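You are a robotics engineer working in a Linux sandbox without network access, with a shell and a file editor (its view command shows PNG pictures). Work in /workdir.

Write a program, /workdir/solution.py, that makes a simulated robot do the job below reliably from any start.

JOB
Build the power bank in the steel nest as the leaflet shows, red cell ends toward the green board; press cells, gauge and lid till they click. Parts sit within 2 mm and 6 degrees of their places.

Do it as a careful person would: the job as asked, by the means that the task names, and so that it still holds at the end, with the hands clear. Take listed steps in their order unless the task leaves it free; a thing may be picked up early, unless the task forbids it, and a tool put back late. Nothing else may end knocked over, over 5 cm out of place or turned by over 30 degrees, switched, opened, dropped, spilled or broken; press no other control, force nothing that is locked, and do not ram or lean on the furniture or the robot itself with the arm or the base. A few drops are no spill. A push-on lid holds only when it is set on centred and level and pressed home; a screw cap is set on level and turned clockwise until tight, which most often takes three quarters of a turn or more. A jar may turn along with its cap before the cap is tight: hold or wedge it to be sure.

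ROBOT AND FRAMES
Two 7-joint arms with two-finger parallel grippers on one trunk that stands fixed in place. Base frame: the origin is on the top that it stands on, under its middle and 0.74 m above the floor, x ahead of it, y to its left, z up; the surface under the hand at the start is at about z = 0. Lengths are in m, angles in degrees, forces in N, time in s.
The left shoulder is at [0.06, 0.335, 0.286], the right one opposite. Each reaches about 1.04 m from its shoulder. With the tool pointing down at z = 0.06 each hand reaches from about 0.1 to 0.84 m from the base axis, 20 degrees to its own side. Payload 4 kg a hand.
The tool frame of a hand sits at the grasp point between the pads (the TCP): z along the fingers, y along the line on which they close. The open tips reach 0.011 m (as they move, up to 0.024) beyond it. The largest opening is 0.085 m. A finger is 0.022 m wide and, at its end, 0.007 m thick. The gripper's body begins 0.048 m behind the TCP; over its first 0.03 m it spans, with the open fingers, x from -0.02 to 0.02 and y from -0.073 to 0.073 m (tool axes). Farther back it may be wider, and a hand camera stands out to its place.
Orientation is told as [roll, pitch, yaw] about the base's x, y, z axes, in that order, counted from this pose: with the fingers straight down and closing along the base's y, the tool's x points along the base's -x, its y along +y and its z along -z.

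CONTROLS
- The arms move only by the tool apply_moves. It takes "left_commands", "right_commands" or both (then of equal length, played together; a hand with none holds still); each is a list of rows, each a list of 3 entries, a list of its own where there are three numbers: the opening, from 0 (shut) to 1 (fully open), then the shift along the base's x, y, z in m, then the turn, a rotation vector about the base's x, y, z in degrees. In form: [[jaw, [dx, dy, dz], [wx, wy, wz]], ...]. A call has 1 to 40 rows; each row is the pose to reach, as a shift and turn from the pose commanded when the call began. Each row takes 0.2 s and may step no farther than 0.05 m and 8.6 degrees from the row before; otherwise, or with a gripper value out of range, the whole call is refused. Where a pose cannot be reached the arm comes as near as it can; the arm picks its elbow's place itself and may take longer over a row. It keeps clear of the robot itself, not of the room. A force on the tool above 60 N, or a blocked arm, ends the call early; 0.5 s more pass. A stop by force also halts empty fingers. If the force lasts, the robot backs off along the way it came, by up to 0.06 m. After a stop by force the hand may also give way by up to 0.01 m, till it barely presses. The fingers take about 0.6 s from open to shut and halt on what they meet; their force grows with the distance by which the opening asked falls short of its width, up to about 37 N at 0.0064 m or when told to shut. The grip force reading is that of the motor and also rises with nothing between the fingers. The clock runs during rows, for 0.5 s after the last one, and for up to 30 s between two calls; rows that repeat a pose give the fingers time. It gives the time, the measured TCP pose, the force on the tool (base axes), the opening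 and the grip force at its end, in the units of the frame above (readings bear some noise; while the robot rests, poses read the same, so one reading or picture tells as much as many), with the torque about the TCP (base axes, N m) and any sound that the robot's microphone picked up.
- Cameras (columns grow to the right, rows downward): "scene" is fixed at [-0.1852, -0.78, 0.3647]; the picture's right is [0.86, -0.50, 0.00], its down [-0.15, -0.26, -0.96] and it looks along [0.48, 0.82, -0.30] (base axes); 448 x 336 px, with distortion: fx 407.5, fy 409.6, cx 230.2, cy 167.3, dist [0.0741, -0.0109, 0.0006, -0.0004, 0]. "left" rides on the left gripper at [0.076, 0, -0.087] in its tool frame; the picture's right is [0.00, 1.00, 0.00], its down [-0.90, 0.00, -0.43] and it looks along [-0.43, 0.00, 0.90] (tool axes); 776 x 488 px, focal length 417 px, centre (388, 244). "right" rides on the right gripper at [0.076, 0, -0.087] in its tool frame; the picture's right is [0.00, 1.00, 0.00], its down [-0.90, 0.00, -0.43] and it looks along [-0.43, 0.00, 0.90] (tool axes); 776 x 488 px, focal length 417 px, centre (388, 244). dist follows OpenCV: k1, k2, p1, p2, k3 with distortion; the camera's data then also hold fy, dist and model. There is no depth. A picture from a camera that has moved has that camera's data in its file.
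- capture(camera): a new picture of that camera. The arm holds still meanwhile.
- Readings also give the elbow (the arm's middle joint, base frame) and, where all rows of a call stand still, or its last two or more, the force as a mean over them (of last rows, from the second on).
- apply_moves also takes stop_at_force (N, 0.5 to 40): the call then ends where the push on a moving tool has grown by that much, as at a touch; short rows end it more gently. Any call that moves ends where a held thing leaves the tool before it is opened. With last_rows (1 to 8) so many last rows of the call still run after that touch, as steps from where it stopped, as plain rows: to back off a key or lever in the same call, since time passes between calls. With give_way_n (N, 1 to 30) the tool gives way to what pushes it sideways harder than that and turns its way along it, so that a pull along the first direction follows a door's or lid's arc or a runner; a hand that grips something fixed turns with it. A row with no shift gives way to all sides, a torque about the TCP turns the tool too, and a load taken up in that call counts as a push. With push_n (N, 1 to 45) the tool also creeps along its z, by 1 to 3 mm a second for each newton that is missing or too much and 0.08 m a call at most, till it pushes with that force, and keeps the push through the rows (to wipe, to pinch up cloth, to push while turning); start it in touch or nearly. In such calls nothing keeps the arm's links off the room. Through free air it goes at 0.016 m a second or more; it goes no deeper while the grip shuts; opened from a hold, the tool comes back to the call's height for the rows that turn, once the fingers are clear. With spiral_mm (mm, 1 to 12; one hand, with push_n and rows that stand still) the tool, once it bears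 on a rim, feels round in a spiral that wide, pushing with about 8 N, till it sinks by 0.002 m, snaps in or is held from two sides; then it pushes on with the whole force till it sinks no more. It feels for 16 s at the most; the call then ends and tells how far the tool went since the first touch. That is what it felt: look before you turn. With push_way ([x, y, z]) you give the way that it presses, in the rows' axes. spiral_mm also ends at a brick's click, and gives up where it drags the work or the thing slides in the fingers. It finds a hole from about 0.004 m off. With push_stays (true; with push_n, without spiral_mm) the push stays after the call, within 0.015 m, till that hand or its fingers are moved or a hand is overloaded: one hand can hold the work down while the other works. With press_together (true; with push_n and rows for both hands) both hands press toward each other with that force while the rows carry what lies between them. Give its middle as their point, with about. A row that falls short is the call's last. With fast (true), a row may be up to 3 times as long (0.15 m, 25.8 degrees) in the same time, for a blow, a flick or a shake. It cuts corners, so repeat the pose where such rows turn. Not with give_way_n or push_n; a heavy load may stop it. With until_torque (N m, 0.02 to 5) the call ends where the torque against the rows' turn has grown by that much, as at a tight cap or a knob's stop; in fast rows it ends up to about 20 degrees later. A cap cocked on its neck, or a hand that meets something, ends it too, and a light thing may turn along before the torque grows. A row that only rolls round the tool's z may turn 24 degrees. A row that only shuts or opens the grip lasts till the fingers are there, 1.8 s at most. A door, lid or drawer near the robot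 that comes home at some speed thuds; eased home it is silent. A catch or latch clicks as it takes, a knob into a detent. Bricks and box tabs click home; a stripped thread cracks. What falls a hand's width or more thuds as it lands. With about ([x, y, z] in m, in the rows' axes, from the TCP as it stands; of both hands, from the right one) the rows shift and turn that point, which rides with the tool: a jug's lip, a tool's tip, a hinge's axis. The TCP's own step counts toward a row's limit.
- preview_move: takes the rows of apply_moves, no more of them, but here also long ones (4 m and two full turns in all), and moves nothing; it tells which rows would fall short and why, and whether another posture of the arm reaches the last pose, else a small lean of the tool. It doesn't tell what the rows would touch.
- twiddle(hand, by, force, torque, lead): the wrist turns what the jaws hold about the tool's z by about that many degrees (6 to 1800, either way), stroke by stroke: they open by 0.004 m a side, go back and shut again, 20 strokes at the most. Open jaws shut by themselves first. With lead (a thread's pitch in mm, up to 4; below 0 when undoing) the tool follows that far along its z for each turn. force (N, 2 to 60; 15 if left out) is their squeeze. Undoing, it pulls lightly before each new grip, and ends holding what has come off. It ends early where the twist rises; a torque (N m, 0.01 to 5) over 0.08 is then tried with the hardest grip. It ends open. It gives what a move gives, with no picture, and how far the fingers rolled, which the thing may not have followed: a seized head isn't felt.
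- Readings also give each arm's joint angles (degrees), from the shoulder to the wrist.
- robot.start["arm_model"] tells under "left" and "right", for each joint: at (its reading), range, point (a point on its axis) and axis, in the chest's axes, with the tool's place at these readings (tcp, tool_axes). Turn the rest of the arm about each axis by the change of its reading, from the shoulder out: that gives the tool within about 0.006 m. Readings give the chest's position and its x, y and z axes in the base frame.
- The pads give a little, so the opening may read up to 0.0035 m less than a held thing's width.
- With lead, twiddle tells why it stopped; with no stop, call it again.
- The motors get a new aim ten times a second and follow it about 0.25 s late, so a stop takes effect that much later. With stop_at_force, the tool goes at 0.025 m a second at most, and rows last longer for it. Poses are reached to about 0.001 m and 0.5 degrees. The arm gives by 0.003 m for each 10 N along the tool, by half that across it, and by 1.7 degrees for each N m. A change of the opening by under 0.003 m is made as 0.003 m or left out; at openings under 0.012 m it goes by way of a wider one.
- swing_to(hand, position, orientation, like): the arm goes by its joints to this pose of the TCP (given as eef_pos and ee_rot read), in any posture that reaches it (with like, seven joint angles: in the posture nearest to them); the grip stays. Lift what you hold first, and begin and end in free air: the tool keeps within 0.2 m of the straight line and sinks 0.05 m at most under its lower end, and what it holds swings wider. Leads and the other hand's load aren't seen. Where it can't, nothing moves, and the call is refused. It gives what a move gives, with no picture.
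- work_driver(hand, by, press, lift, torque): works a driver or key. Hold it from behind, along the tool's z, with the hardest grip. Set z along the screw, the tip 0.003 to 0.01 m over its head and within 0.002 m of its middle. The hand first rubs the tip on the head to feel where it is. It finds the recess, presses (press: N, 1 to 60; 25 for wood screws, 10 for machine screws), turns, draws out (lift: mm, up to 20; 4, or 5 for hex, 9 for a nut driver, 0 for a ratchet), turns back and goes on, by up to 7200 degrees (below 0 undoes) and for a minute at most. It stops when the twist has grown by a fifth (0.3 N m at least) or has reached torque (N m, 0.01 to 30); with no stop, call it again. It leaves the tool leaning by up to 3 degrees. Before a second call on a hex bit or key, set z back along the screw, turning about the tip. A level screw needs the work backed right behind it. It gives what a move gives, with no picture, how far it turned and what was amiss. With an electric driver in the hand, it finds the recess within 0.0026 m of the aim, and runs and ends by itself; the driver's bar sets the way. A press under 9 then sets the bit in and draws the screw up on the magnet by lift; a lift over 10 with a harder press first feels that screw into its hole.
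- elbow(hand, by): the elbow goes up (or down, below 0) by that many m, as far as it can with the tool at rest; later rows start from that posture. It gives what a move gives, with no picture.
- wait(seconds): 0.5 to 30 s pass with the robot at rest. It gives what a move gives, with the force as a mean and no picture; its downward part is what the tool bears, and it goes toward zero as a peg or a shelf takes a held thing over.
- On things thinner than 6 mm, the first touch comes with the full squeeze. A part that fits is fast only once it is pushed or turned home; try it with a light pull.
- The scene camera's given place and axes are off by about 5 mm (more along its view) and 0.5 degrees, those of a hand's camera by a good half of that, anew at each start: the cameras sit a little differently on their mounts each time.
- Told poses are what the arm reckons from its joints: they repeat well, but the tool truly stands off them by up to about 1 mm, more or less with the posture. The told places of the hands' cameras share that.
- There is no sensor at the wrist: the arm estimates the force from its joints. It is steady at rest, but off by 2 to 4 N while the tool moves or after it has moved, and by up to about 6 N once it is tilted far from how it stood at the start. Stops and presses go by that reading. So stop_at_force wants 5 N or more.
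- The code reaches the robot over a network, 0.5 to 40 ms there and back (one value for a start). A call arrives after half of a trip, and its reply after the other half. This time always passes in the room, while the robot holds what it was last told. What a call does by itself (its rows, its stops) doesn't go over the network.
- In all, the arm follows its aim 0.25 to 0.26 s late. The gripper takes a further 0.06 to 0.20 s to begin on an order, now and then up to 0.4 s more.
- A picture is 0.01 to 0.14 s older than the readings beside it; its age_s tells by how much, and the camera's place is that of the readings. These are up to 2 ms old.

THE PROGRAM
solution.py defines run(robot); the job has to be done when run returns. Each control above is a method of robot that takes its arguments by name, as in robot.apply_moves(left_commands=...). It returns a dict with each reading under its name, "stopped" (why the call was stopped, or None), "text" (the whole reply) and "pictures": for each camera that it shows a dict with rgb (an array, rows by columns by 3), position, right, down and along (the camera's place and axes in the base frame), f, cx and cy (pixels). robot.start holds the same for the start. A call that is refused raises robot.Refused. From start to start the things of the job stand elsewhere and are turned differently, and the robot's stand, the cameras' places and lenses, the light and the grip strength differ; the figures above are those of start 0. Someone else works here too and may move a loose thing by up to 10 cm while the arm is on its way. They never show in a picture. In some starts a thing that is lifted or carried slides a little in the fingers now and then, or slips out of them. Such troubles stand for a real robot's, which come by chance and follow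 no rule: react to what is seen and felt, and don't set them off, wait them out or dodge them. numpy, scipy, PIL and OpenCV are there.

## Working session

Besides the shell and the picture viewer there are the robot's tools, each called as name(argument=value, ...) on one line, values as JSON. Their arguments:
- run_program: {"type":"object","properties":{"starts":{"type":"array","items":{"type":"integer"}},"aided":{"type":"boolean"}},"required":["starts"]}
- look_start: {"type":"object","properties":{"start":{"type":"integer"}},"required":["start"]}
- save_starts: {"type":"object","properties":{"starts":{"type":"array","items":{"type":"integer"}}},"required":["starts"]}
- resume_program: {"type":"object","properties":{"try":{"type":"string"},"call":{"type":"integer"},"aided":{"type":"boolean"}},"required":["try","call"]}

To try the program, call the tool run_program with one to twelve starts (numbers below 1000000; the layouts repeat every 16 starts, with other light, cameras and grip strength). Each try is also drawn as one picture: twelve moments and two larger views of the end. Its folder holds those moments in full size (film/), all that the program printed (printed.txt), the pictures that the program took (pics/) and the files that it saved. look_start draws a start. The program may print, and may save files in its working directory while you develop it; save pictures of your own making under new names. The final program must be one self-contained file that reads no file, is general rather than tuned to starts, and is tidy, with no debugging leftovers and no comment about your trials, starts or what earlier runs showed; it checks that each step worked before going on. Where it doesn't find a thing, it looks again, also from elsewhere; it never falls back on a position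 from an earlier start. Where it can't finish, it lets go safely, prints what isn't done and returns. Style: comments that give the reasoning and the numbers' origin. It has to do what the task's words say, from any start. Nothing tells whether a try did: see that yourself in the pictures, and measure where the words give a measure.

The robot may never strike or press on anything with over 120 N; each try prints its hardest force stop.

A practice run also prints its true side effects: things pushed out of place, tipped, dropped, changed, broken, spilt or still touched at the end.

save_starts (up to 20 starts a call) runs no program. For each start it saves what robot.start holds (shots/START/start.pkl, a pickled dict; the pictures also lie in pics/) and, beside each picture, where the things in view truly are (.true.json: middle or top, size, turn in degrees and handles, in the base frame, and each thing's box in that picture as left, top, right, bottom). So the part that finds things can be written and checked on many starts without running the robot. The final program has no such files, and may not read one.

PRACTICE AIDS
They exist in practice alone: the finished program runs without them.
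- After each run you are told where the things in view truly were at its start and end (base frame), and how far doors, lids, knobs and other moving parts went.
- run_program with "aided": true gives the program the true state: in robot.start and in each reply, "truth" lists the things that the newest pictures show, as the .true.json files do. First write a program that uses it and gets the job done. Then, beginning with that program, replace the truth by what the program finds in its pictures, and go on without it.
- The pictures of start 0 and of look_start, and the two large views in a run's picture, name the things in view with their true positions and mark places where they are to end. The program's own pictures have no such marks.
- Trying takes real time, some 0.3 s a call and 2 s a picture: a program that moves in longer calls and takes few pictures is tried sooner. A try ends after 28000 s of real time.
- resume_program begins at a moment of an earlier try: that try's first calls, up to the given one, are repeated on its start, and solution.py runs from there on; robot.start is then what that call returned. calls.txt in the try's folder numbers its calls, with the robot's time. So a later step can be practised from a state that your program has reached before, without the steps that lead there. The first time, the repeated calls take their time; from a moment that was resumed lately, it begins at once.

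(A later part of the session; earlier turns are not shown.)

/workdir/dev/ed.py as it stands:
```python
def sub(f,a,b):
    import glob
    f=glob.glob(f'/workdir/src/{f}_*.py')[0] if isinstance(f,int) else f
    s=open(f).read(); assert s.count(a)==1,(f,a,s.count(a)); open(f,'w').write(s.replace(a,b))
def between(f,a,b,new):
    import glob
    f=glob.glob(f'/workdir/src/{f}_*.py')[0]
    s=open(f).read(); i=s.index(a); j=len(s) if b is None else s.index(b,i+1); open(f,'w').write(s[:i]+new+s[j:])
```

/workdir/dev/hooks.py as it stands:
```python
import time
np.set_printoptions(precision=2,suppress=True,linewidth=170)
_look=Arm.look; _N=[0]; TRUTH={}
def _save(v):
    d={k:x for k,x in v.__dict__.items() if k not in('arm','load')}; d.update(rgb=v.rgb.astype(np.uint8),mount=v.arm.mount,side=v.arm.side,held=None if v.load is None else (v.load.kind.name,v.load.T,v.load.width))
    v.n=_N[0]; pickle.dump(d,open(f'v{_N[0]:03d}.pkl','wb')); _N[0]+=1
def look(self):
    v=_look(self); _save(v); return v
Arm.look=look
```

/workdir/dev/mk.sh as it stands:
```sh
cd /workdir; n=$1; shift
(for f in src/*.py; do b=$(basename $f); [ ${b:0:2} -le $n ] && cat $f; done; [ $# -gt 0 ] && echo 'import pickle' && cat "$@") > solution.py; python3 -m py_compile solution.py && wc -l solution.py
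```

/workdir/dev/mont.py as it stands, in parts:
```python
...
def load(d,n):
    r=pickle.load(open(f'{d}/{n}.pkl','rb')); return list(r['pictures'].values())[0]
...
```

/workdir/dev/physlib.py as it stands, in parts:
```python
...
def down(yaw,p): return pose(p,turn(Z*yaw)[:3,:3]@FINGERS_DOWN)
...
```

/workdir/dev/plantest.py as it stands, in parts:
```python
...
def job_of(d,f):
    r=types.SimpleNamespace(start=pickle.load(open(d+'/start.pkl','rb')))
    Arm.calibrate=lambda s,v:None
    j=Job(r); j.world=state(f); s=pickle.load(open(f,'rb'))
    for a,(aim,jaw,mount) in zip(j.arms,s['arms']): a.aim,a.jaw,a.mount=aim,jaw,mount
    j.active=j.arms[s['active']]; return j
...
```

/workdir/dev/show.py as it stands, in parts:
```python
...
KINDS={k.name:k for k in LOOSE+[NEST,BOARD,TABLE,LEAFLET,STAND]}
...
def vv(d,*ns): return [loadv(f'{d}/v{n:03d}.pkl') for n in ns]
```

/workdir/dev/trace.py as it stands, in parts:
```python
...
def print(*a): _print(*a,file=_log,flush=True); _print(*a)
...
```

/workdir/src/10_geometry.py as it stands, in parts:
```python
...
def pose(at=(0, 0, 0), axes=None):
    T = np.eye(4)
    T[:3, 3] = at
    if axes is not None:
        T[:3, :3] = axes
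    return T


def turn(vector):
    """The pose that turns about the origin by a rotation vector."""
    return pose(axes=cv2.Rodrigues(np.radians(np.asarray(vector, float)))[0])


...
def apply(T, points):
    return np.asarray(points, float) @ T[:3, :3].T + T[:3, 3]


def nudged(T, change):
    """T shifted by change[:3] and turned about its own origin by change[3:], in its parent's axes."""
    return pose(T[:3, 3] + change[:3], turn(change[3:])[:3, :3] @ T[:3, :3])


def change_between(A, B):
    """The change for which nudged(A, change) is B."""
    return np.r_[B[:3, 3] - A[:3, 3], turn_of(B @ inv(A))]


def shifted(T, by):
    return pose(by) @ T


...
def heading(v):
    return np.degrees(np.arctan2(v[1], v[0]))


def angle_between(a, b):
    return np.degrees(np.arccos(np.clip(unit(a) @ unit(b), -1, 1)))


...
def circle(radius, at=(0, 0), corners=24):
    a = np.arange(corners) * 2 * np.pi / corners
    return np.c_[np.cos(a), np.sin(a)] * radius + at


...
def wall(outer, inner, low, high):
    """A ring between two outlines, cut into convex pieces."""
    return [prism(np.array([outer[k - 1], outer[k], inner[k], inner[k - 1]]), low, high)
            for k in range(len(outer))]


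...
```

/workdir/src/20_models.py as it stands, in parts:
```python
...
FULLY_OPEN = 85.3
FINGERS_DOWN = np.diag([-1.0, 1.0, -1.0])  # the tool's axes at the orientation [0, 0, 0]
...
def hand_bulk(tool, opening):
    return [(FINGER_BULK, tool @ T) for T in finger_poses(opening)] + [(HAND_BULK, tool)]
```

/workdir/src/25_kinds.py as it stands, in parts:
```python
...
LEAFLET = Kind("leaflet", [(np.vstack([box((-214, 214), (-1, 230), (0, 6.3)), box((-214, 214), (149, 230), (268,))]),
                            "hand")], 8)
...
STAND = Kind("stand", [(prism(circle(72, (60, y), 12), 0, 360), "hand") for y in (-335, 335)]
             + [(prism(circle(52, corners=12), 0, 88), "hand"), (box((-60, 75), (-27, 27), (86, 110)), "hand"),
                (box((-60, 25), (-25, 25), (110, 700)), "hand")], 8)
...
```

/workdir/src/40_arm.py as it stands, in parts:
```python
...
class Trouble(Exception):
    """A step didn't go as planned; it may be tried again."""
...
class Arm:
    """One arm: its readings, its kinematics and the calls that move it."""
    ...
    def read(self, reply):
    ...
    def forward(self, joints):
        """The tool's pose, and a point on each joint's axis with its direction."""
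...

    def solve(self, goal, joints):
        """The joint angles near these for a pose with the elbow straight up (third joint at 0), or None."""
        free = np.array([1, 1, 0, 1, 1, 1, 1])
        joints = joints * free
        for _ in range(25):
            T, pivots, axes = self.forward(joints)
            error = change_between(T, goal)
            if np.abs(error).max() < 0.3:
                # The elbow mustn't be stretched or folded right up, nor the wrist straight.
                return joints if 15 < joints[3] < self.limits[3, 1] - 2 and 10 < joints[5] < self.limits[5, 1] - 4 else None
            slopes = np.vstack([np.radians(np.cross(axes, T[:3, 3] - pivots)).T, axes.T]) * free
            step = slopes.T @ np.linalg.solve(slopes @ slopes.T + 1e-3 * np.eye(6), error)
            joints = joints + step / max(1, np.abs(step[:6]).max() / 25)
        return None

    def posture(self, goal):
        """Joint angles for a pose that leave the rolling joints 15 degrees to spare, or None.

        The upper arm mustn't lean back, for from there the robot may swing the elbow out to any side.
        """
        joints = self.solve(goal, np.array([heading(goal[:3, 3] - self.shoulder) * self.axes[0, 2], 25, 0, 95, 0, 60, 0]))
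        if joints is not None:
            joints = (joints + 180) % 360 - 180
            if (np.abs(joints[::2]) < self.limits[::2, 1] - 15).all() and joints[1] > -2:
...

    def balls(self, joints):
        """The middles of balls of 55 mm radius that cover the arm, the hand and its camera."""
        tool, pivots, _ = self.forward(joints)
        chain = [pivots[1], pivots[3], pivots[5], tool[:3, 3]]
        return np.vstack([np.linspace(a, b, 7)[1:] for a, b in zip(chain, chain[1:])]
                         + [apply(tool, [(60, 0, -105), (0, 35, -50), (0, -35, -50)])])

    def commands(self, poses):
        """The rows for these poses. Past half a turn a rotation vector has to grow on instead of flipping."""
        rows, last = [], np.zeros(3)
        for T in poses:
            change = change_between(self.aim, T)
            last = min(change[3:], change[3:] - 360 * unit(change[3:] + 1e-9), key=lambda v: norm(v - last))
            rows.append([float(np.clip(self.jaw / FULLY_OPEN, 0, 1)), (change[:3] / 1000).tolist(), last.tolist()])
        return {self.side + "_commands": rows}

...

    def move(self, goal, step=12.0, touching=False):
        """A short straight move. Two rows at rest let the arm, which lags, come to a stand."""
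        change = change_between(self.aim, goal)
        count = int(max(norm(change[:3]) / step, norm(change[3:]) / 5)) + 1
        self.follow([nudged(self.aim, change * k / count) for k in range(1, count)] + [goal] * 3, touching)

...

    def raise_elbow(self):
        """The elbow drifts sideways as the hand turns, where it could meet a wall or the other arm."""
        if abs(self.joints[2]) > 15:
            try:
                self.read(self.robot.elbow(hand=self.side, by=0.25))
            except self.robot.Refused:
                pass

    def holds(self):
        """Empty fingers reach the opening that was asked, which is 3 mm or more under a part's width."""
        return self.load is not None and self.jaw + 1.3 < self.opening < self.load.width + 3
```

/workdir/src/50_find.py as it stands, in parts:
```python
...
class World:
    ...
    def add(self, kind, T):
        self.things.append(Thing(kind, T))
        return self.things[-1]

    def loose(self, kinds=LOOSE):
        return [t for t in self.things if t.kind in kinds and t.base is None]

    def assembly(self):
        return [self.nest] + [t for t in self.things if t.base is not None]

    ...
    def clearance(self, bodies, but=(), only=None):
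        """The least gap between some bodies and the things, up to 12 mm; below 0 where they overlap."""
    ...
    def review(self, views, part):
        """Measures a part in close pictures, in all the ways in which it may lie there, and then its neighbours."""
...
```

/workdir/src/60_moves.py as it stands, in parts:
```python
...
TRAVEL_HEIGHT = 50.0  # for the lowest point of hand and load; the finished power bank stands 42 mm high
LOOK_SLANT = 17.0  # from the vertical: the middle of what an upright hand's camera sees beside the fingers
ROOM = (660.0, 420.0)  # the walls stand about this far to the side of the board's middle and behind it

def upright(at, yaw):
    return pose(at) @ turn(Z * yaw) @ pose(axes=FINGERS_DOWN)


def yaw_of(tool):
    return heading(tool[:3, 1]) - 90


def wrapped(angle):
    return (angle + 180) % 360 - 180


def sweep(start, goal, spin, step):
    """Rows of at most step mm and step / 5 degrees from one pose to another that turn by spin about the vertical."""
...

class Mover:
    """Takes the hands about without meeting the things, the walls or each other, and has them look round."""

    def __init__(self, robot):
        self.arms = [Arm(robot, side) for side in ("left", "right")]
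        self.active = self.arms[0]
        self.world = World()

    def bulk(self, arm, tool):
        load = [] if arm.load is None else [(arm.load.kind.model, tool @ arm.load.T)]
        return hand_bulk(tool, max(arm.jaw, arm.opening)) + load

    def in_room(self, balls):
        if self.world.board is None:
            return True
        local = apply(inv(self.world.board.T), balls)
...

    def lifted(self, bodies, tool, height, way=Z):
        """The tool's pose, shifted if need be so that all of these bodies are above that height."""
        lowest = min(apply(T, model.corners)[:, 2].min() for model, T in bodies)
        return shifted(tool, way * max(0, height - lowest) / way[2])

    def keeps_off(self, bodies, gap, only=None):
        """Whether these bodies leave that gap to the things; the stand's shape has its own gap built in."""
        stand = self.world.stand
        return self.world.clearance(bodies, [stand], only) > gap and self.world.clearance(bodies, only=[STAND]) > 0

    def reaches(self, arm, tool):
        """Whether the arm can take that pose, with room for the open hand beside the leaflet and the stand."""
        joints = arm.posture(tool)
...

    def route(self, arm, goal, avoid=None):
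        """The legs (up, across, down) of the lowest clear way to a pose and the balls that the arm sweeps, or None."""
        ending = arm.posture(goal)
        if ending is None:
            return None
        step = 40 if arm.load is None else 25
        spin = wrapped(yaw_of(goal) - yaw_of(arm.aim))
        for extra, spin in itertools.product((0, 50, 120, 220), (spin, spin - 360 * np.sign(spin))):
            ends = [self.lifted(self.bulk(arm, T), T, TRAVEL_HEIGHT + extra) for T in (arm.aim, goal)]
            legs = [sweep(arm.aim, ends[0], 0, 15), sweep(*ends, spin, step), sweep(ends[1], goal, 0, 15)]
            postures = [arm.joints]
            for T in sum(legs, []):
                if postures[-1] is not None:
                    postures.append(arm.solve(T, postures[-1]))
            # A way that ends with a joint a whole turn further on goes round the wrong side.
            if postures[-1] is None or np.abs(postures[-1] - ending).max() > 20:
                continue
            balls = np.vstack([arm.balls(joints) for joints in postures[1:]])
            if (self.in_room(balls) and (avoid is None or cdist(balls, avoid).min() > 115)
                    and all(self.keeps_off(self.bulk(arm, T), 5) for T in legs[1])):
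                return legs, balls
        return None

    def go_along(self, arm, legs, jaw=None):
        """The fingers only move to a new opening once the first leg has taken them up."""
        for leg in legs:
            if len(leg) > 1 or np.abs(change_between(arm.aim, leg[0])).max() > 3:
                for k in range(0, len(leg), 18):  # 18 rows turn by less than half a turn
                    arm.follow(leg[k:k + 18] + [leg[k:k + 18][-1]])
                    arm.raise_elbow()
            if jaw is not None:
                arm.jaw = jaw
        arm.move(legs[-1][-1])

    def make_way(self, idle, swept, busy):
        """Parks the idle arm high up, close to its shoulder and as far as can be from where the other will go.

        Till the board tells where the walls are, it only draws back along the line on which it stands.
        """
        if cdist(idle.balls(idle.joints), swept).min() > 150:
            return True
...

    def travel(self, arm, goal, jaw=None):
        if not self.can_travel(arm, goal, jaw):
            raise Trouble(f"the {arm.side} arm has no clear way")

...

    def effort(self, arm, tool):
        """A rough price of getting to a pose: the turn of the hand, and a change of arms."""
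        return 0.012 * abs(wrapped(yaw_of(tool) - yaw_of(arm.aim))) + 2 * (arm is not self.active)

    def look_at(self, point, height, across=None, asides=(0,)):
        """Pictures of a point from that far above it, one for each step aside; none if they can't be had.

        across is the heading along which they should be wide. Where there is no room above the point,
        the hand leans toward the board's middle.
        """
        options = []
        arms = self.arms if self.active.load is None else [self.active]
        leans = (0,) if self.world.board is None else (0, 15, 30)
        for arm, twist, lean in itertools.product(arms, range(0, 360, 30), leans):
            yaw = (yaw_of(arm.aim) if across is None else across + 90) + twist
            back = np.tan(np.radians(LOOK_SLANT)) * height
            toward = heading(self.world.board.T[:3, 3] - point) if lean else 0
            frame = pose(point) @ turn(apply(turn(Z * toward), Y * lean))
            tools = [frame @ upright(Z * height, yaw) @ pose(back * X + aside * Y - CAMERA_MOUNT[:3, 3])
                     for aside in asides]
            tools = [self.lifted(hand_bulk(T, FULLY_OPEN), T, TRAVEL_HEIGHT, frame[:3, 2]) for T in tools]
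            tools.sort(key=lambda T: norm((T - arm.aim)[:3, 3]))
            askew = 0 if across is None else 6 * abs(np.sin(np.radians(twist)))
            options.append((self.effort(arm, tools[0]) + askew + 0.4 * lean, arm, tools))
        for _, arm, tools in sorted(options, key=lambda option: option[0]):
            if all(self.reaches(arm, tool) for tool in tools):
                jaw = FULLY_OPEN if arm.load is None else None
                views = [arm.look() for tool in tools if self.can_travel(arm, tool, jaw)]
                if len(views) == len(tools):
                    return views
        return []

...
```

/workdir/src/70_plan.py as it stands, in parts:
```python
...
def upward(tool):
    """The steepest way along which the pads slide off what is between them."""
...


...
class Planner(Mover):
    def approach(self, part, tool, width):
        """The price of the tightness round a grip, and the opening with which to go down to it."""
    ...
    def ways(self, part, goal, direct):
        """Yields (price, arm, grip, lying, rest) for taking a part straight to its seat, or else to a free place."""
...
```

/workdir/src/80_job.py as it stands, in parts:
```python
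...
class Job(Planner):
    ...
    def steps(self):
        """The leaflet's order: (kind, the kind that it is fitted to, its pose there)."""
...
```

View /workdir/runs/023_start7/film.png

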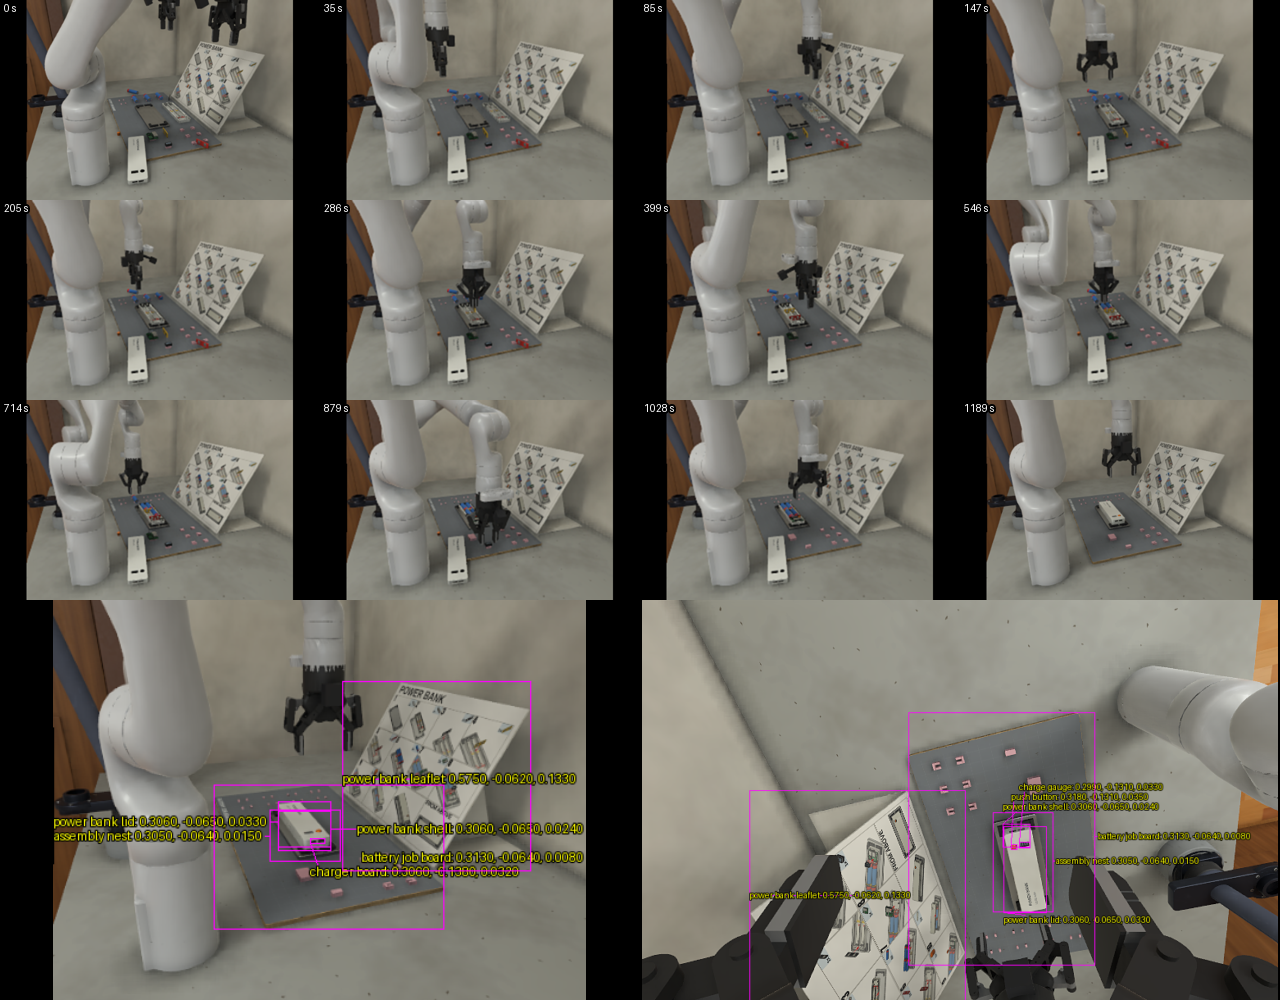

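```bash
cd /workdir; cat > dev/x_joint.py <<'E'
import types
def run(robot):
    np.set_printoptions(precision=1,suppress=True,linewidth=170)
    s=robot.start
    for k in ('left_joint angles','left_eef_pos','left_ee_rot','left_elbow','right_joint angles','right_eef_pos','right_elbow'): _print(k,s[k])
    r=types.SimpleNamespace(start=pickle.load(open('/workdir/runs/023_start7/start.pkl','rb')))
    Arm.calibrate=lambda s,v:None
    a=Arm(r,'left'); a.read(s); a.aim=a.tool; a.robot=robot
    _print('mine',a.posture(a.tool),a.forward(a.joints)[1][[1,3,5]])
    for by in (0.25,0.25,-0.05):
        x=robot.elbow(hand='left',by=by); _print(by,x['left_joint angles'],x['left_elbow'],x['text'][:150])
    b=Arm(r,'right'); b.read(s)
    robot.capture(camera='scene')
E
bash dev/mk.sh 99 dev/hooks.py dev/trace.py dev/x_joint.py; sed -n '190,300p' runs/023_start7/calls.txt | grep -n elbow;  sed -n '294,300p' runs/023_start7/calls.txt; python3 - <<'E'
exec(open('/workdir/dev/show.py').read())
s=pickle.load(open('/workdir/runs/023_start7/state0295.pkl','rb'))
for a in s['arms']: print(a[0][:3,3],yaw_of(a[0]))
E
```

```text
1867 solution.py
3:192 257.0 s elbow
18:207 277.1 s elbow
21:210 287.2 s elbow
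23:212 292.8 s elbow
49:238 325.3 s elbow
54:243 328.5 s elbow
59:248 335.4 s elbow
79:268 368.8 s elbow
81:270 374.1 s elbow
99:288 395.5 s elbow
104:293 398.7 s elbow
294 399.8 s apply_moves
295 399.8 s capture
296 402.5 s preview_move
297 404.7 s apply_moves
298 404.7 s preview_move
299 406.8 s apply_moves
300 407.9 s apply_moves
[210.31  75.59 470.06] -239.94000002345555
[ 330.46 -162.39  106.41] -0.23536701950467886
```

resume_program(try="023_start7", call=297, aided=true)

```text
start 7: the program ran to its end; ended at 412 s after 4 calls; force stops 0; side effects: none; picture: runs/024_start7/film.png
truly, at the start (base frame, m): power bank shell middle [0.411, -0.064, 0.016], turned -90.0 degrees; black contact plate middle [0.449, 0.095, 0.017], turned -28.0 degrees; yellow contact plate middle [0.307, -0.222, 0.017], turned 178.0 degrees; red contact plate middle [0.39, -0.326, 0.017], turned 25.0 degrees; charger board middle [0.258, -0.229, 0.02], turned 0.0 degrees; push button middle [0.161, -0.156, 0.006], turned 41.0 degrees; round cell middle [0.409, 0.131, 0.017], turned -90.0 degrees; round cell middle [0.349, 0.131, 0.017], turned 90.0 degrees; round cell middle [0.289, 0.131, 0.017], turned 90.0 degrees; round cell middle [0.309, 0.265, 0.009], turned 126.0 degrees; charge gauge middle [0.288, -0.299, 0.02], turned -90.0 degrees; power bank lid middle [0.184, -0.319, 0.013], turned -103.0 degrees; power bank leaflet middle [0.575, -0.062, 0.133], turned -90.0 degrees; assembly nest middle [0.305, -0.064, 0.015], turned -90.0 degrees; battery job board middle [0.313, -0.064, 0.008], turned -90.0 degrees
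truly, at the end (base frame, m): power bank shell middle [0.305, -0.064, 0.024], turned -90.0 degrees; black contact plate middle [0.306, 0.023, 0.026], turned 90.0 degrees; yellow contact plate middle [0.305, -0.046, 0.026], turned -90.0 degrees; red contact plate middle [0.305, -0.117, 0.026], turned -90.0 degrees; charger board middle [0.258, -0.229, 0.02], turned 0.0 degrees; push button middle [0.161, -0.156, 0.006], turned 41.0 degrees; round cell middle [0.409, 0.131, 0.017], turned -90.0 degrees; round cell middle [0.349, 0.131, 0.017], turned 90.0 degrees; round cell middle [0.289, 0.131, 0.017], turned 90.0 degrees; round cell middle [0.309, 0.265, 0.009], turned 126.0 degrees; charge gauge middle [0.288, -0.299, 0.02], turned -90.0 degrees; power bank lid middle [0.184, -0.319, 0.013], turned -103.0 degrees; assembly nest middle [0.305, -0.064, 0.015], turned -90.0 degrees; battery job board middle [0.313, -0.064, 0.008], turned -90.0 degrees; power bank leaflet middle [0.575, -0.062, 0.133], turned -90.0 degrees
left_joint angles [76.5, -21.9, 42.7, 87.7, 16.3, 109.3, 29.6]
left_eef_pos [0.2803, 0.3282, 0.4677]
left_ee_rot [-0.2, -1.5, 119.7]
left_elbow [0.0309, 0.4801, 0.6781]
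right_joint angles [18.0, 21.8, -17.2, 126.0, 11.3, 33.7, 136.2]
right_eef_pos [0.3304, -0.1617, 0.1065]
right_elbow [0.209, -0.2882, 0.677]
mine None [[ 65.5 331.3 285.8]
 [ 31.5 480.4 677.8]
 [283.7 321.2 777.2]]
0.25 [48.4, -15.0, 30.7, 87.4, 9.0, 106.2, 44.2] [-0.0061, 0.413, 0.693] time: 406.4
left_eef_pos: [0.2805, 0.3283, 0.468]
left_ee_rot: [-0.2, -1.3, 119.8]
left_contact_force: [-1.0, -0.5, -0.9]
left_ft_torque: [0.04, -0.16
0.25 [15.3, -11.6, 9.5, 86.9, 3.3, 105.2, 55.1] [-0.019, 0.357, 0.698] time: 408.2
left_eef_pos: [0.2805, 0.3283, 0.4681]
left_ee_rot: [-0.2, -1.4, 119.8]
left_contact_force: [-0.8, -0.1, -0.8]
left_ft_torque: [0.01, -0.1
-0.05 [85.2, -22.7, 47.0, 86.6, 18.1, 109.8, 26.0] [0.0538, 0.488, 0.676] time: 412.0
left_eef_pos: [0.2911, 0.3199, 0.468]
left_ee_rot: [-0.1, -1.5, 119.3]
left_contact_force: [0.0, -1.0, 0.2]
left_ft_torque: [0.19, -0.06,
```

```bash
cd /workdir; cat > /tmp/a.py <<'E'
exec(open('/workdir/dev/show.py').read())
out=[]
for s in (3,8,13,6):
    p=pickle.load(open(f'shots/{s}/start.pkl','rb'))['pictures']['scene']
    R=np.array([p['right'],p['down'],p['along']],float); K=np.array([[p['f'],0,p['cx']],[0,p.get('fy',p['f']),p['cy']],[0,0,1.]])
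    dist=np.array(p.get('dist',[0]*5),float); S=1.5
    im=cv2.resize(np.ascontiguousarray(p['rgb']),None,fx=S,fy=S,interpolation=cv2.INTER_CUBIC)
    def pr(P):
        q=(np.array(P)/1000-np.array(p['position']))@R.T
        return (cv2.projectPoints(q,np.zeros(3),np.zeros(3),K,dist)[0][:,0]*S).astype(np.int32)
    for y,c in ((500,(255,0,0)),(600,(0,0,255))):
        for q in pr([(x,y,0) for x in range(-100,800,25)]): cv2.circle(im,tuple(map(int,q)),1,c,-1)
    for q in pr([(733,y,0) for y in range(-500,600,25)]): cv2.circle(im,tuple(map(int,q)),1,(0,160,0),-1)
    out.append(im)
from PIL import Image
Image.fromarray(np.vstack([np.hstack(out[:2]),np.hstack(out[2:])])).save('pics/m.png')
E
python3 /tmp/a.py && echo ok
```

```text
ok
```

View /workdir/pics/m.png

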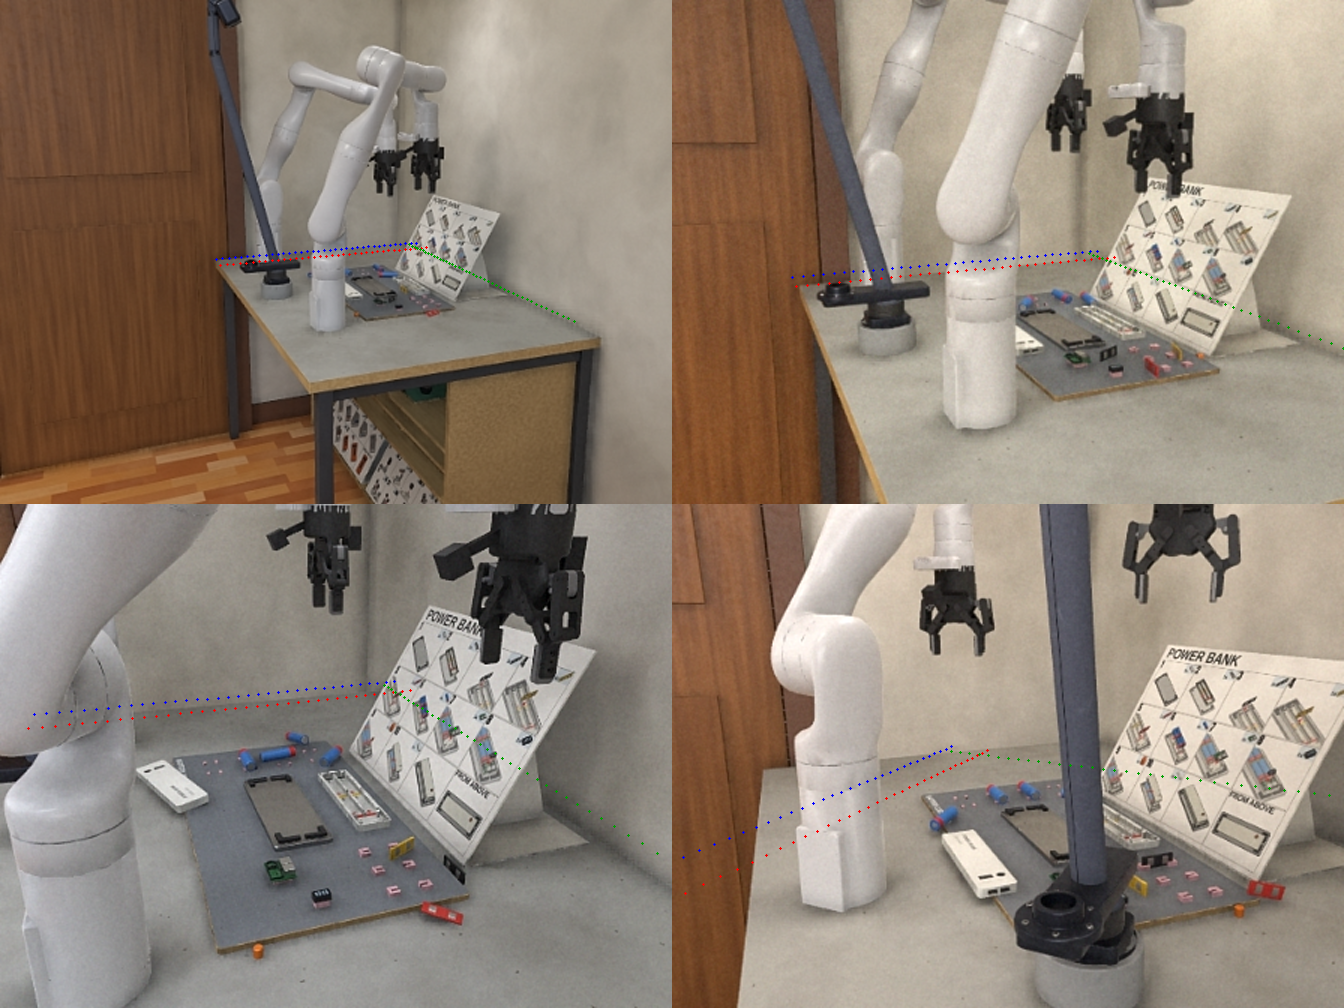

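```bash
cd /workdir; cat > dev/x_joint.py <<'E'
import types
def run(robot):
    np.set_printoptions(precision=1,suppress=True,linewidth=170)
    s=robot.start
    r=types.SimpleNamespace(start=pickle.load(open('/workdir/runs/023_start7/start.pkl','rb')))
    Arm.calibrate=lambda s,v:None
    a=Arm(r,'left'); a.read(s); a.aim=a.tool; a.robot=robot; t0=s['time']
    _print(a.joints)
    for p,y in (((360,335,470),120),((360,300,200),200),((330,130,110),40),((330,130,110),220),((300,230,110),180),((420,150,110),170),((400,150,110),175),((330,130,110),100),((330,130,110),30)):
        G=upright(p,y); like=a.posture(G)
        if like is None: _print('none',p,y); continue
        path=np.array([a.forward(j)[0][:3,3] for j in np.linspace(a.joints,like,20)])
        try:
            x=robot.swing_to(hand='left',position=(G[:3,3]/1000).tolist(),orientation=Rotation.from_matrix(G[:3,:3]@FINGERS_DOWN).as_euler('xyz',degrees=True).tolist(),like=like.tolist())
        except robot.Refused as e: _print('refused',e); continue
        a.read(x); _print(like,a.joints-like,'miss',change_between(G,a.tool),'t',round(x['time']-t0,1),'z',path[:,2].min().round(),path[:,2].max().round(),x['stopped']); t0=x['time']
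    _print(x['text'][-300:])
E
bash dev/mk.sh 99 dev/hooks.py dev/trace.py dev/x_joint.py
```

```text
1871 solution.py
```

resume_program(try="023_start7", call=295, aided=true)

```text
start 7: the program ran to its end; ended at 440 s after 9 calls; force stops 0; side effects: none; picture: runs/025_start7/film.png
truly, at the start (base frame, m): power bank shell middle [0.411, -0.064, 0.016], turned -90.0 degrees; black contact plate middle [0.449, 0.095, 0.017], turned -28.0 degrees; yellow contact plate middle [0.307, -0.222, 0.017], turned 178.0 degrees; red contact plate middle [0.39, -0.326, 0.017], turned 25.0 degrees; charger board middle [0.258, -0.229, 0.02], turned 0.0 degrees; push button middle [0.161, -0.156, 0.006], turned 41.0 degrees; round cell middle [0.409, 0.131, 0.017], turned -90.0 degrees; round cell middle [0.349, 0.131, 0.017], turned 90.0 degrees; round cell middle [0.289, 0.131, 0.017], turned 90.0 degrees; round cell middle [0.309, 0.265, 0.009], turned 126.0 degrees; charge gauge middle [0.288, -0.299, 0.02], turned -90.0 degrees; power bank lid middle [0.184, -0.319, 0.013], turned -103.0 degrees; power bank leaflet middle [0.575, -0.062, 0.133], turned -90.0 degrees; assembly nest middle [0.305, -0.064, 0.015], turned -90.0 degrees; battery job board middle [0.313, -0.064, 0.008], turned -90.0 degrees
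truly, at the end (base frame, m): power bank shell middle [0.305, -0.064, 0.024], turned -90.0 degrees; black contact plate middle [0.306, 0.023, 0.026], turned 90.0 degrees; yellow contact plate middle [0.305, -0.046, 0.026], turned -90.0 degrees; red contact plate middle [0.305, -0.117, 0.026], turned -90.0 degrees; charger board middle [0.258, -0.229, 0.02], turned 0.0 degrees; push button middle [0.161, -0.156, 0.006], turned 41.0 degrees; round cell middle [0.409, 0.131, 0.017], turned -90.0 degrees; round cell middle [0.349, 0.131, 0.017], turned 90.0 degrees; round cell middle [0.289, 0.131, 0.017], turned 90.0 degrees; round cell middle [0.309, 0.265, 0.009], turned 126.0 degrees; charge gauge middle [0.288, -0.299, 0.02], turned -90.0 degrees; power bank lid middle [0.184, -0.319, 0.013], turned -103.0 degrees; assembly nest middle [0.305, -0.064, 0.015], turned -90.0 degrees; battery job board middle [0.313, -0.064, 0.008], turned -90.0 degrees; power bank leaflet middle [0.575, -0.062, 0.133], turned -90.0 degrees
[ 79.8  -2.   19.5  78.4   0.8 103.5  -0.2]
[ -1.2  -0.8   0.   77.4   0.  103.4  61.2] [11.6 -0.3 11.2  0.3  0.3 -0.1 -0.5] miss [ 0.4 -0.3  0.   0.1 -0.1  0.2] t 4.4 z 470.0 470.0 None
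[  5.5   7.3   0.  120.7   0.   52.  -25.5] [ 3.5 -0.1  3.8  0.1 -0.5  0.   0.7] miss [-0.2 -0.3 -0.2  0.1  0.  -0.1] t 5.0 z 200.0 470.0 None
[ 36.3  21.7   0.  123.3   0.   35.  103.7] [-2.4  0.1 -3.2  0.   2.  -0.  -2.2] miss [-0.6 -0.5 -0.1  0.   0.   0. ] t 7.1 z 110.0 200.0 None
[ 36.3  21.7   0.  123.3   0.   35.  -76.3] [ 1.4 -0.1  2.1  0.2 -1.6 -0.2  1.9] miss [ 0.1  0.3 -0.1 -0.2 -0.1 -0.2] t 9.7 z 110.0 110.0 None
[ 22.3  14.5   0.  136.1   0.   29.4 -22.4] [-1.  -0.1 -1.   0.1  0.2 -0.3 -0.1] miss [ 0.1  0.3 -0.2 -0.2 -0.2  0.2] t 3.3 z 110.0 110.0 None
[ 26.4  27.9   0.  111.3   0.   40.8 -16.4] [-0.8  0.2 -0.9 -0.2  0.6  0.2 -0.4] miss [ 0.   0.  -0.4  0.   0.2 -0.1] t 1.8 z 110.0 111.0 None
[ 27.7  26.2   0.  114.6   0.   39.2 -22.7] [ 0.2  0.1  0.3 -0.1 -0.4  0.   0.3] miss [-0.2 -0.4 -0.3 -0.1  0.1  0. ] t 1.0 z 110.0 110.0 None
[ 36.3  21.7   0.  123.3   0.   35.   43.7] [-0.9  0.  -1.5 -0.1  1.5 -0.1 -1.7] miss [ 0.2 -0.4  0.2  0.2 -0.3 -0.1] t 4.0 z 110.0 110.0 None
[ 36.3  21.7   0.  123.3   0.   35.  113.7] [-2.   0.1 -2.8  0.   2.1 -0.  -2.4] miss [-0.4 -0.4 -0.3  0.1 -0.1 -0. ] t 4.2 z 110.0 110.0 None
.2, -0.8]
right_ft_torque: [0.34, 0.09, -0.09]
right_opening: 0.0851
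right_grasp_force: 0.0
right_joint angles: [17.9, 21.8, -17.3, 126.0, 11.3, 33.7, 136.2]
right_elbow: [0.2091, -0.2882, 0.677]
chest position: [0.0001, 0.0001, 0.2858]
chest axes: [[1.0, 0.0, 0.0], [0.0, 1.0, 0.0], [0.0, 0.0, 1.0]]
```

```bash
cd /workdir; cat > /tmp/e.py <<'E'
exec(open('/workdir/dev/ed.py').read())
between(40,'    def solve(self, goal, joints):','    def balls(','''    def solve(self, goal, joints):
        """The joint angles near these for a pose, or None. The third, which swivels the elbow, is kept."""
        for _ in range(25):
            T, pivots, axes = self.forward(joints)
            error = change_between(T, goal)
            if np.abs(error).max() < 0.3:
                # The elbow mustn't be stretched or folded right up, nor the wrist straight.
                bent = 15 < joints[3] < self.limits[3, 1] - 2 and 10 < joints[5] < self.limits[5, 1] - 4
                return joints if bent else None
            slopes = np.vstack([np.radians(np.cross(axes, T[:3, 3] - pivots)).T, axes.T]) * [1, 1, 0, 1, 1, 1, 1]
            step = slopes.T @ np.linalg.solve(slopes @ slopes.T + 1e-3 * np.eye(6), error)
            joints = joints + step / max(1, np.abs(step[:6]).max() / 25)
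        return None

    def posture(self, goal):
        """Joint angles for a pose with the elbow straight up and 10 degrees to spare in each roll, or None."""
        bearing = heading(goal[:3, 3] - self.shoulder) * self.axes[0, 2]
        joints = self.solve(goal, np.array([bearing, 25, 0, 95, 0, 60, 0]))
        if joints is not None and (np.abs(wrapped(joints)[::2]) < self.limits[::2, 1] - 10).all():
            return wrapped(joints)
        return None

''')
between(40,'    def commands(self, poses):','    def move(self, goal','''    def order(self, control, aim, touching, **arguments):
        """Makes a call that moves the tool to a pose, and checks that it got there unless it is meant to touch."""
        try:
            reply = control(**arguments)
        except self.robot.Refused as refusal:
            raise Trouble(f"a move was refused ({refusal})")
        self.read(reply)
        if reply["stopped"] or (not touching and np.abs(change_between(aim, self.tool)).max() > 5):
            self.aim = self.tool
            raise Trouble(reply["stopped"] or f"the {self.side} arm fell short of its aim")
        self.aim = aim

    def swing(self, goal, joints):
        """A long move by the joints. Along straight rows the elbow would drift sideways, and could meet a wall."""
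        angles = Rotation.from_matrix(goal[:3, :3] @ FINGERS_DOWN).as_euler("xyz", degrees=True)
        self.order(self.robot.swing_to, goal, False, hand=self.side, position=(goal[:3, 3] / 1000).tolist(),
                   orientation=angles.tolist(), like=joints.tolist())

    def follow(self, poses, touching=False):
        """Runs through the poses, one a row.

        The rows count from the commanded pose, which isn't told. In free air the arm lands within
        about 0.3 mm of it, so a part of each miss corrects the reckoning, and all of a large one.
        """
        jaw = float(np.clip(self.jaw / FULLY_OPEN, 0, 1))
        rows = [[jaw, (c[:3] / 1000).tolist(), c[3:].tolist()] for c in (change_between(self.aim, T) for T in poses)]
        self.order(self.robot.apply_moves, poses[-1], touching, **{self.side + "_commands": rows})
        if not touching:
            self.aim = nudged(self.aim, 0.3 * change_between(self.aim, self.tool))

''')
between(40,'    def raise_elbow(self):','    def holds(','')
between(60,'def wrapped(angle):','class Mover:','')
sub(10,'def angle_between(','''def wrapped(angle):
    return (angle + 180) % 360 - 180


def angle_between(''')
sub(60,'ROOM = (660.0, 420.0)','ROOM = (585.0, 410.0)')
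between(60,'    def route(self, arm, goal','    def travel(','''    def route(self, arm, goal, avoid=None):
        """The lowest clear way to a pose, or None: straight up, a swing across and straight down."""
        for extra in (0, 15, 50, 120, 220):
            start, end = [self.lifted(self.bulk(arm, T), T, TRAVEL_HEIGHT + extra) for T in (arm.aim, goal)]
            first, last = arm.solve(start, arm.joints), arm.posture(end)
            if first is None or last is None:
                continue
            postures = np.linspace(first, last, int(np.abs((last - first) * SWEEP).sum() / 25) + 2)
            bulks = [self.bulk(arm, arm.forward(joints)[0]) for joints in postures]
            balls = np.vstack([arm.balls(joints) for joints in [*postures, arm.posture(goal)]])
            # Before the leaflet is known, the swing mustn't sag much under its ends either.
            height = TRAVEL_HEIGHT - 3 if self.world.board else min(arm.aim[2, 3], goal[2, 3]) - 25
            if (self.in_room(balls) and (avoid is None or cdist(balls, avoid).min() > 115)
                    and all(lowest_of(bulk) > height and self.keeps_off(bulk, 5) for bulk in bulks[1:])):
                return Route(start, end, last, goal, balls)
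        return None

    def go_along(self, arm, route, jaw=None):
        """The fingers only move to a new opening once they are up."""
        if route.start[2, 3] > arm.aim[2, 3] + 1:
            arm.move(route.start, step=20)
        arm.swing(route.end, route.joints)
        arm.jaw = arm.jaw if jaw is None else jaw
        arm.move(route.goal, step=15)

    def make_way(self, idle, swept, busy):
        """Parks the idle arm high up, close to its shoulder and as far as can be from where the other will go.

        Till the board tells where the walls are, it only draws back along the line on which it stands.
        """
        if cdist(idle.balls(idle.joints), swept).min() > 150:
            return True
        bearings = [heading(idle.aim[:3, 3] - idle.shoulder)] if self.world.board is None else range(-75, 90, 15)
        options = []
        for bearing, twist in itertools.product(bearings, (0, 90, 180, 270)):
            goal = upright((*apply(pose(idle.shoulder) @ turn(Z * bearing), 270 * X)[:2], 470), bearing + twist)
            if self.reaches(idle, goal):
                joints = idle.posture(goal)
                gap = cdist(idle.balls(joints), swept).min()
                options.append((min(gap, 230) - 0.1 * np.abs(joints - idle.joints).sum(), gap, goal))
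        for _, gap, goal in sorted(options, key=lambda option: -option[0])[:8]:
            route = gap > 115 and self.route(idle, goal, busy.balls(busy.joints))
            if route:
                self.go_along(idle, route)
                return True
        return False

    def can_travel(self, arm, goal, jaw=None):
        """Takes an arm to a pose if there is a clear way, and tells whether there was."""
        route = arm.posture(goal) is not None and self.route(arm, goal)
        arm.shunned.append(goal)
        if not (route and self.make_way(self.arms[arm is self.arms[0]], route.balls, arm)):
            return False
        self.active = arm
        self.go_along(arm, route, jaw)
        arm.shunned.pop()
        return True

''')
between(60,'    def lifted(self','    def keeps_off','')
sub(60,'class Mover:','''def lowest_of(bodies):
    return min(apply(T, model.corners)[:, 2].min() for model, T in bodies)


def lifted(bodies, tool, height, way=Z):
    """The tool's pose, shifted if need be so that all of these bodies are above that height."""
    return shifted(tool, way * max(0, height - lowest_of(bodies)) / way[2])


class Route:
    """The poses at which a swing starts and ends, its last joint angles, the goal and the balls that it sweeps."""

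    def __init__(self, start, end, joints, goal, balls):
        self.start, self.end, self.joints, self.goal, self.balls = start, end, joints, goal, balls


class Mover:''')
s=open('/workdir/src/60_moves.py').read().replace('self.lifted(','lifted(')
s=s.replace('ROOM = (','SWEEP = np.array([8, 5, 4, 4, 3, 3, 2])  # about how many mm a degree of each joint moves the hand\'s edges\nROOM = (')
open('/workdir/src/60_moves.py','w').write(s)
between(60,'    def effort(self','    def look_at','''    def effort(self, arm, tool):
        """A rough price of getting to a pose: the turn of the hand, and a change of arms."""
        return 0.012 * abs(wrapped(yaw_of(tool) - yaw_of(arm.aim))) + 2 * (arm is not self.active)

''')
E
python3 /tmp/e.py; bash dev/mk.sh 99 dev/hooks.py dev/trace.py; sed -n 1,45p src/60_moves.py | grep -n "def \|class "; grep -v ' ref ' runs/023_start9/log.txt | grep -A8 '== red plate' | sed -E 's/ +/ /g' | cut -c1-200; python3 - <<'E'
exec(open('/workdir/dev/show.py').read())
import re
l=[x for x in open('/workdir/runs/023_start9/log.txt') if 'seen red' in x][0]; n=int(re.search(r' v(\d+)',l).group(1))
from PIL import Image
vs=vv('/workdir/runs/023_start9',n-1,n)
Image.fromarray(np.hstack([np.clip(v.rgb*1.2,0,255).astype(np.uint8) for v in vs])).save('/workdir/pics/m.png')
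E
```

```text
1832 solution.py
11:def upright(at, yaw):
15:def yaw_of(tool):
19:def lowest_of(bodies):
23:def lifted(bodies, tool, height, way=Z):
28:class Route:
31:    def __init__(self, start, end, joints, goal, balls):
35:class Mover:
38:    def __init__(self, robot):
43:    def bulk(self, arm, tool):
[323 v35 67s] ===== red plate
[339 v37 68s] fits 1 [(581, 0.8, 89)]
[339 v37 68s] fits 11 [(620, 0.8, 89), (605, 0.8, 89), (583, 0.8, 89), (583, 0.8, 89), (583, 0.8, 91)]
[339 v37 69s] seen red plate at [ 158. -293.4 8.4] in nest [ 229.81 -146.82 -0.31] [-109.1 6.1 106. ] left true-est [-1. 0.4 -1.4] yaw -24.0 tilt 90
red plate: the fingers can't get at the red plate
[346 v39 71s] fits 1 [(649, 0.85, 89)]
[346 v39 71s] fits 7 [(717, 0.85, 89), (716, 0.85, 91), (688, 0.85, 91), (661, 0.85, 89), (631, 0.85, 89)]
[346 v39 71s] seen red plate at [ 157.8 -293.6 8.1] in nest [ 229.99 -147.02 -0.68] [-109.3 6.3 105.9] left true-est [-0.8 0.6 -1.1] yaw -24.0 tilt 90
red plate: the fingers can't get at the red plate
```

View /workdir/pics/m.png

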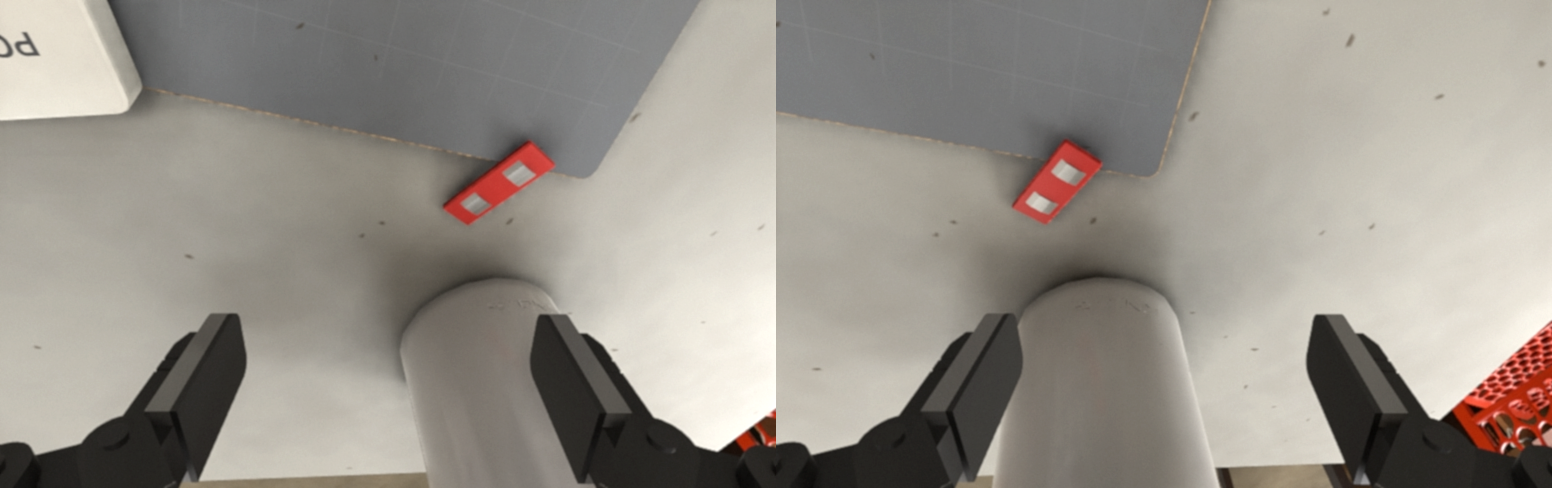

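```bash
cd /workdir; cat > /tmp/a.py <<'E'
exec(open('/workdir/dev/plantest.py').read())
d='runs/023_start9'; f=sorted(glob.glob(d+'/state*.pkl'))[-1]; j=job_of(d,f)
K=KINDS['red plate']; part=j.world.loose([K])[0]
j.world.review(vv(d,38,39),part); print(part.T, j.world.board.T[2,3])
fitted={t.kind:t for t in j.world.assembly()}
kind,base,seat=[s for s in j.steps() if s[0] is K][0]
goal=fitted[base].T@seat
seen=set()
for price,arm,grip,lying,rest in sorted(j.ways(part,goal,False),key=lambda o:o[0]):
    T=lying@grip.tool; G=shifted(T,upward(T)*38); hb=hand_bulk(T,grip.width)
    key=(arm.side,round(yaw_of(T)),round(angle_between(T[:3,2],-Z)),round(heading(-T[:3,2])))
    if key in seen or arm.side=='right': continue
    seen.add(key)
    hit=sorted((round(j.world.clearance(hb,[part],only=[t.kind]),1),t.kind.name) for t in j.world.things if t is not part)[:2]
    print(round(price,1),key,'ik',arm.posture(T) is not None,'room',round(j.world.clearance(hand_bulk(G,FULLY_OPEN),only=(LEAFLET,STAND)),1),'app',np.round(j.approach(part,T,grip.width),1),[(float(a),b) for a,b in hit])
E
OMP_NUM_THREADS=1 python3 /tmp/a.py; grep -n "def plate_solids" -A14 src/20_models.py
```

```text
[[   0.27   -0.88    0.39  157.82]
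 [  -0.09    0.38    0.92 -293.6 ]
 [  -0.96   -0.28    0.02    8.07]
 [   0.      0.      0.      1.  ]] 0.23211129159534782
49.7 ('left', -113, 16, 159) ik False room -47.5 app [ inf 58.7] [(-47.9, 'stand'), (-1.3, 'table')]
50.6 ('left', 67, 16, 159) ik True room -66.4 app [ inf 58.7] [(-66.6, 'stand'), (-1.3, 'table')]
51.7 ('left', -113, 56, 78) ik True room 8.2 app [ inf 58.7] [(-12.7, 'table'), (-12.3, 'lid')]
52.7 ('left', 67, 56, 78) ik False room 8.2 app [ 2.9 58.7] [(0.5, 'table'), (7.2, 'job board')]
66.4 ('left', -113, 28, -147) ik False room -65.9 app [ inf 58.7] [(-65.0, 'stand'), (-0.2, 'table')]
67.4 ('left', 67, 28, -147) ik True room -68.4 app [ inf 58.7] [(-65.0, 'stand'), (-0.2, 'table')]
71.9 ('left', -113, 27, 102) ik False room -2.2 app [16.6 49.7] [(0.0, 'table'), (1.6, 'stand')]
72.8 ('left', 67, 27, 102) ik False room -53.2 app [ inf 58.7] [(-51.9, 'stand'), (0.0, 'table')]
86:def plate_solids(colour):
87-    h, face, rim = PLATE_HALF_HEIGHT, rounded(1.5, 22.35), rounded(0.8, 21.65)
88-    return [(loft((rim, -h), (face, 0.7 - h), (face, h - 0.7), (rim, h)), colour)] + [
89-        (loft(*[(rounded(half, 4.1, 0, (0, y)), z) for half, z in ((1.5, -5.6), (2.3, -2.8), (2.3, 2.8), (1.5, 5.6))]),
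90-         "tin") for y in (-LANE, LANE)]
91-
92-
93-def cell_solids():
94-    body, end = circle(CELL_RADIUS, corners=32), circle(CELL_RADIUS - 0.66, corners=32)
95-    return [(loft((end, -32.5), (body, -31.84), (body, 21.3))[:, [2, 0, 1]], "blue"),
96-            (loft((body, 21.3), (body, 31.84), (end, 32.5))[:, [2, 0, 1]], "red")]
97-
98-
99-def board_solids():
100-    """The job board with its holders; x is to the right and y toward the leaflet."""
```

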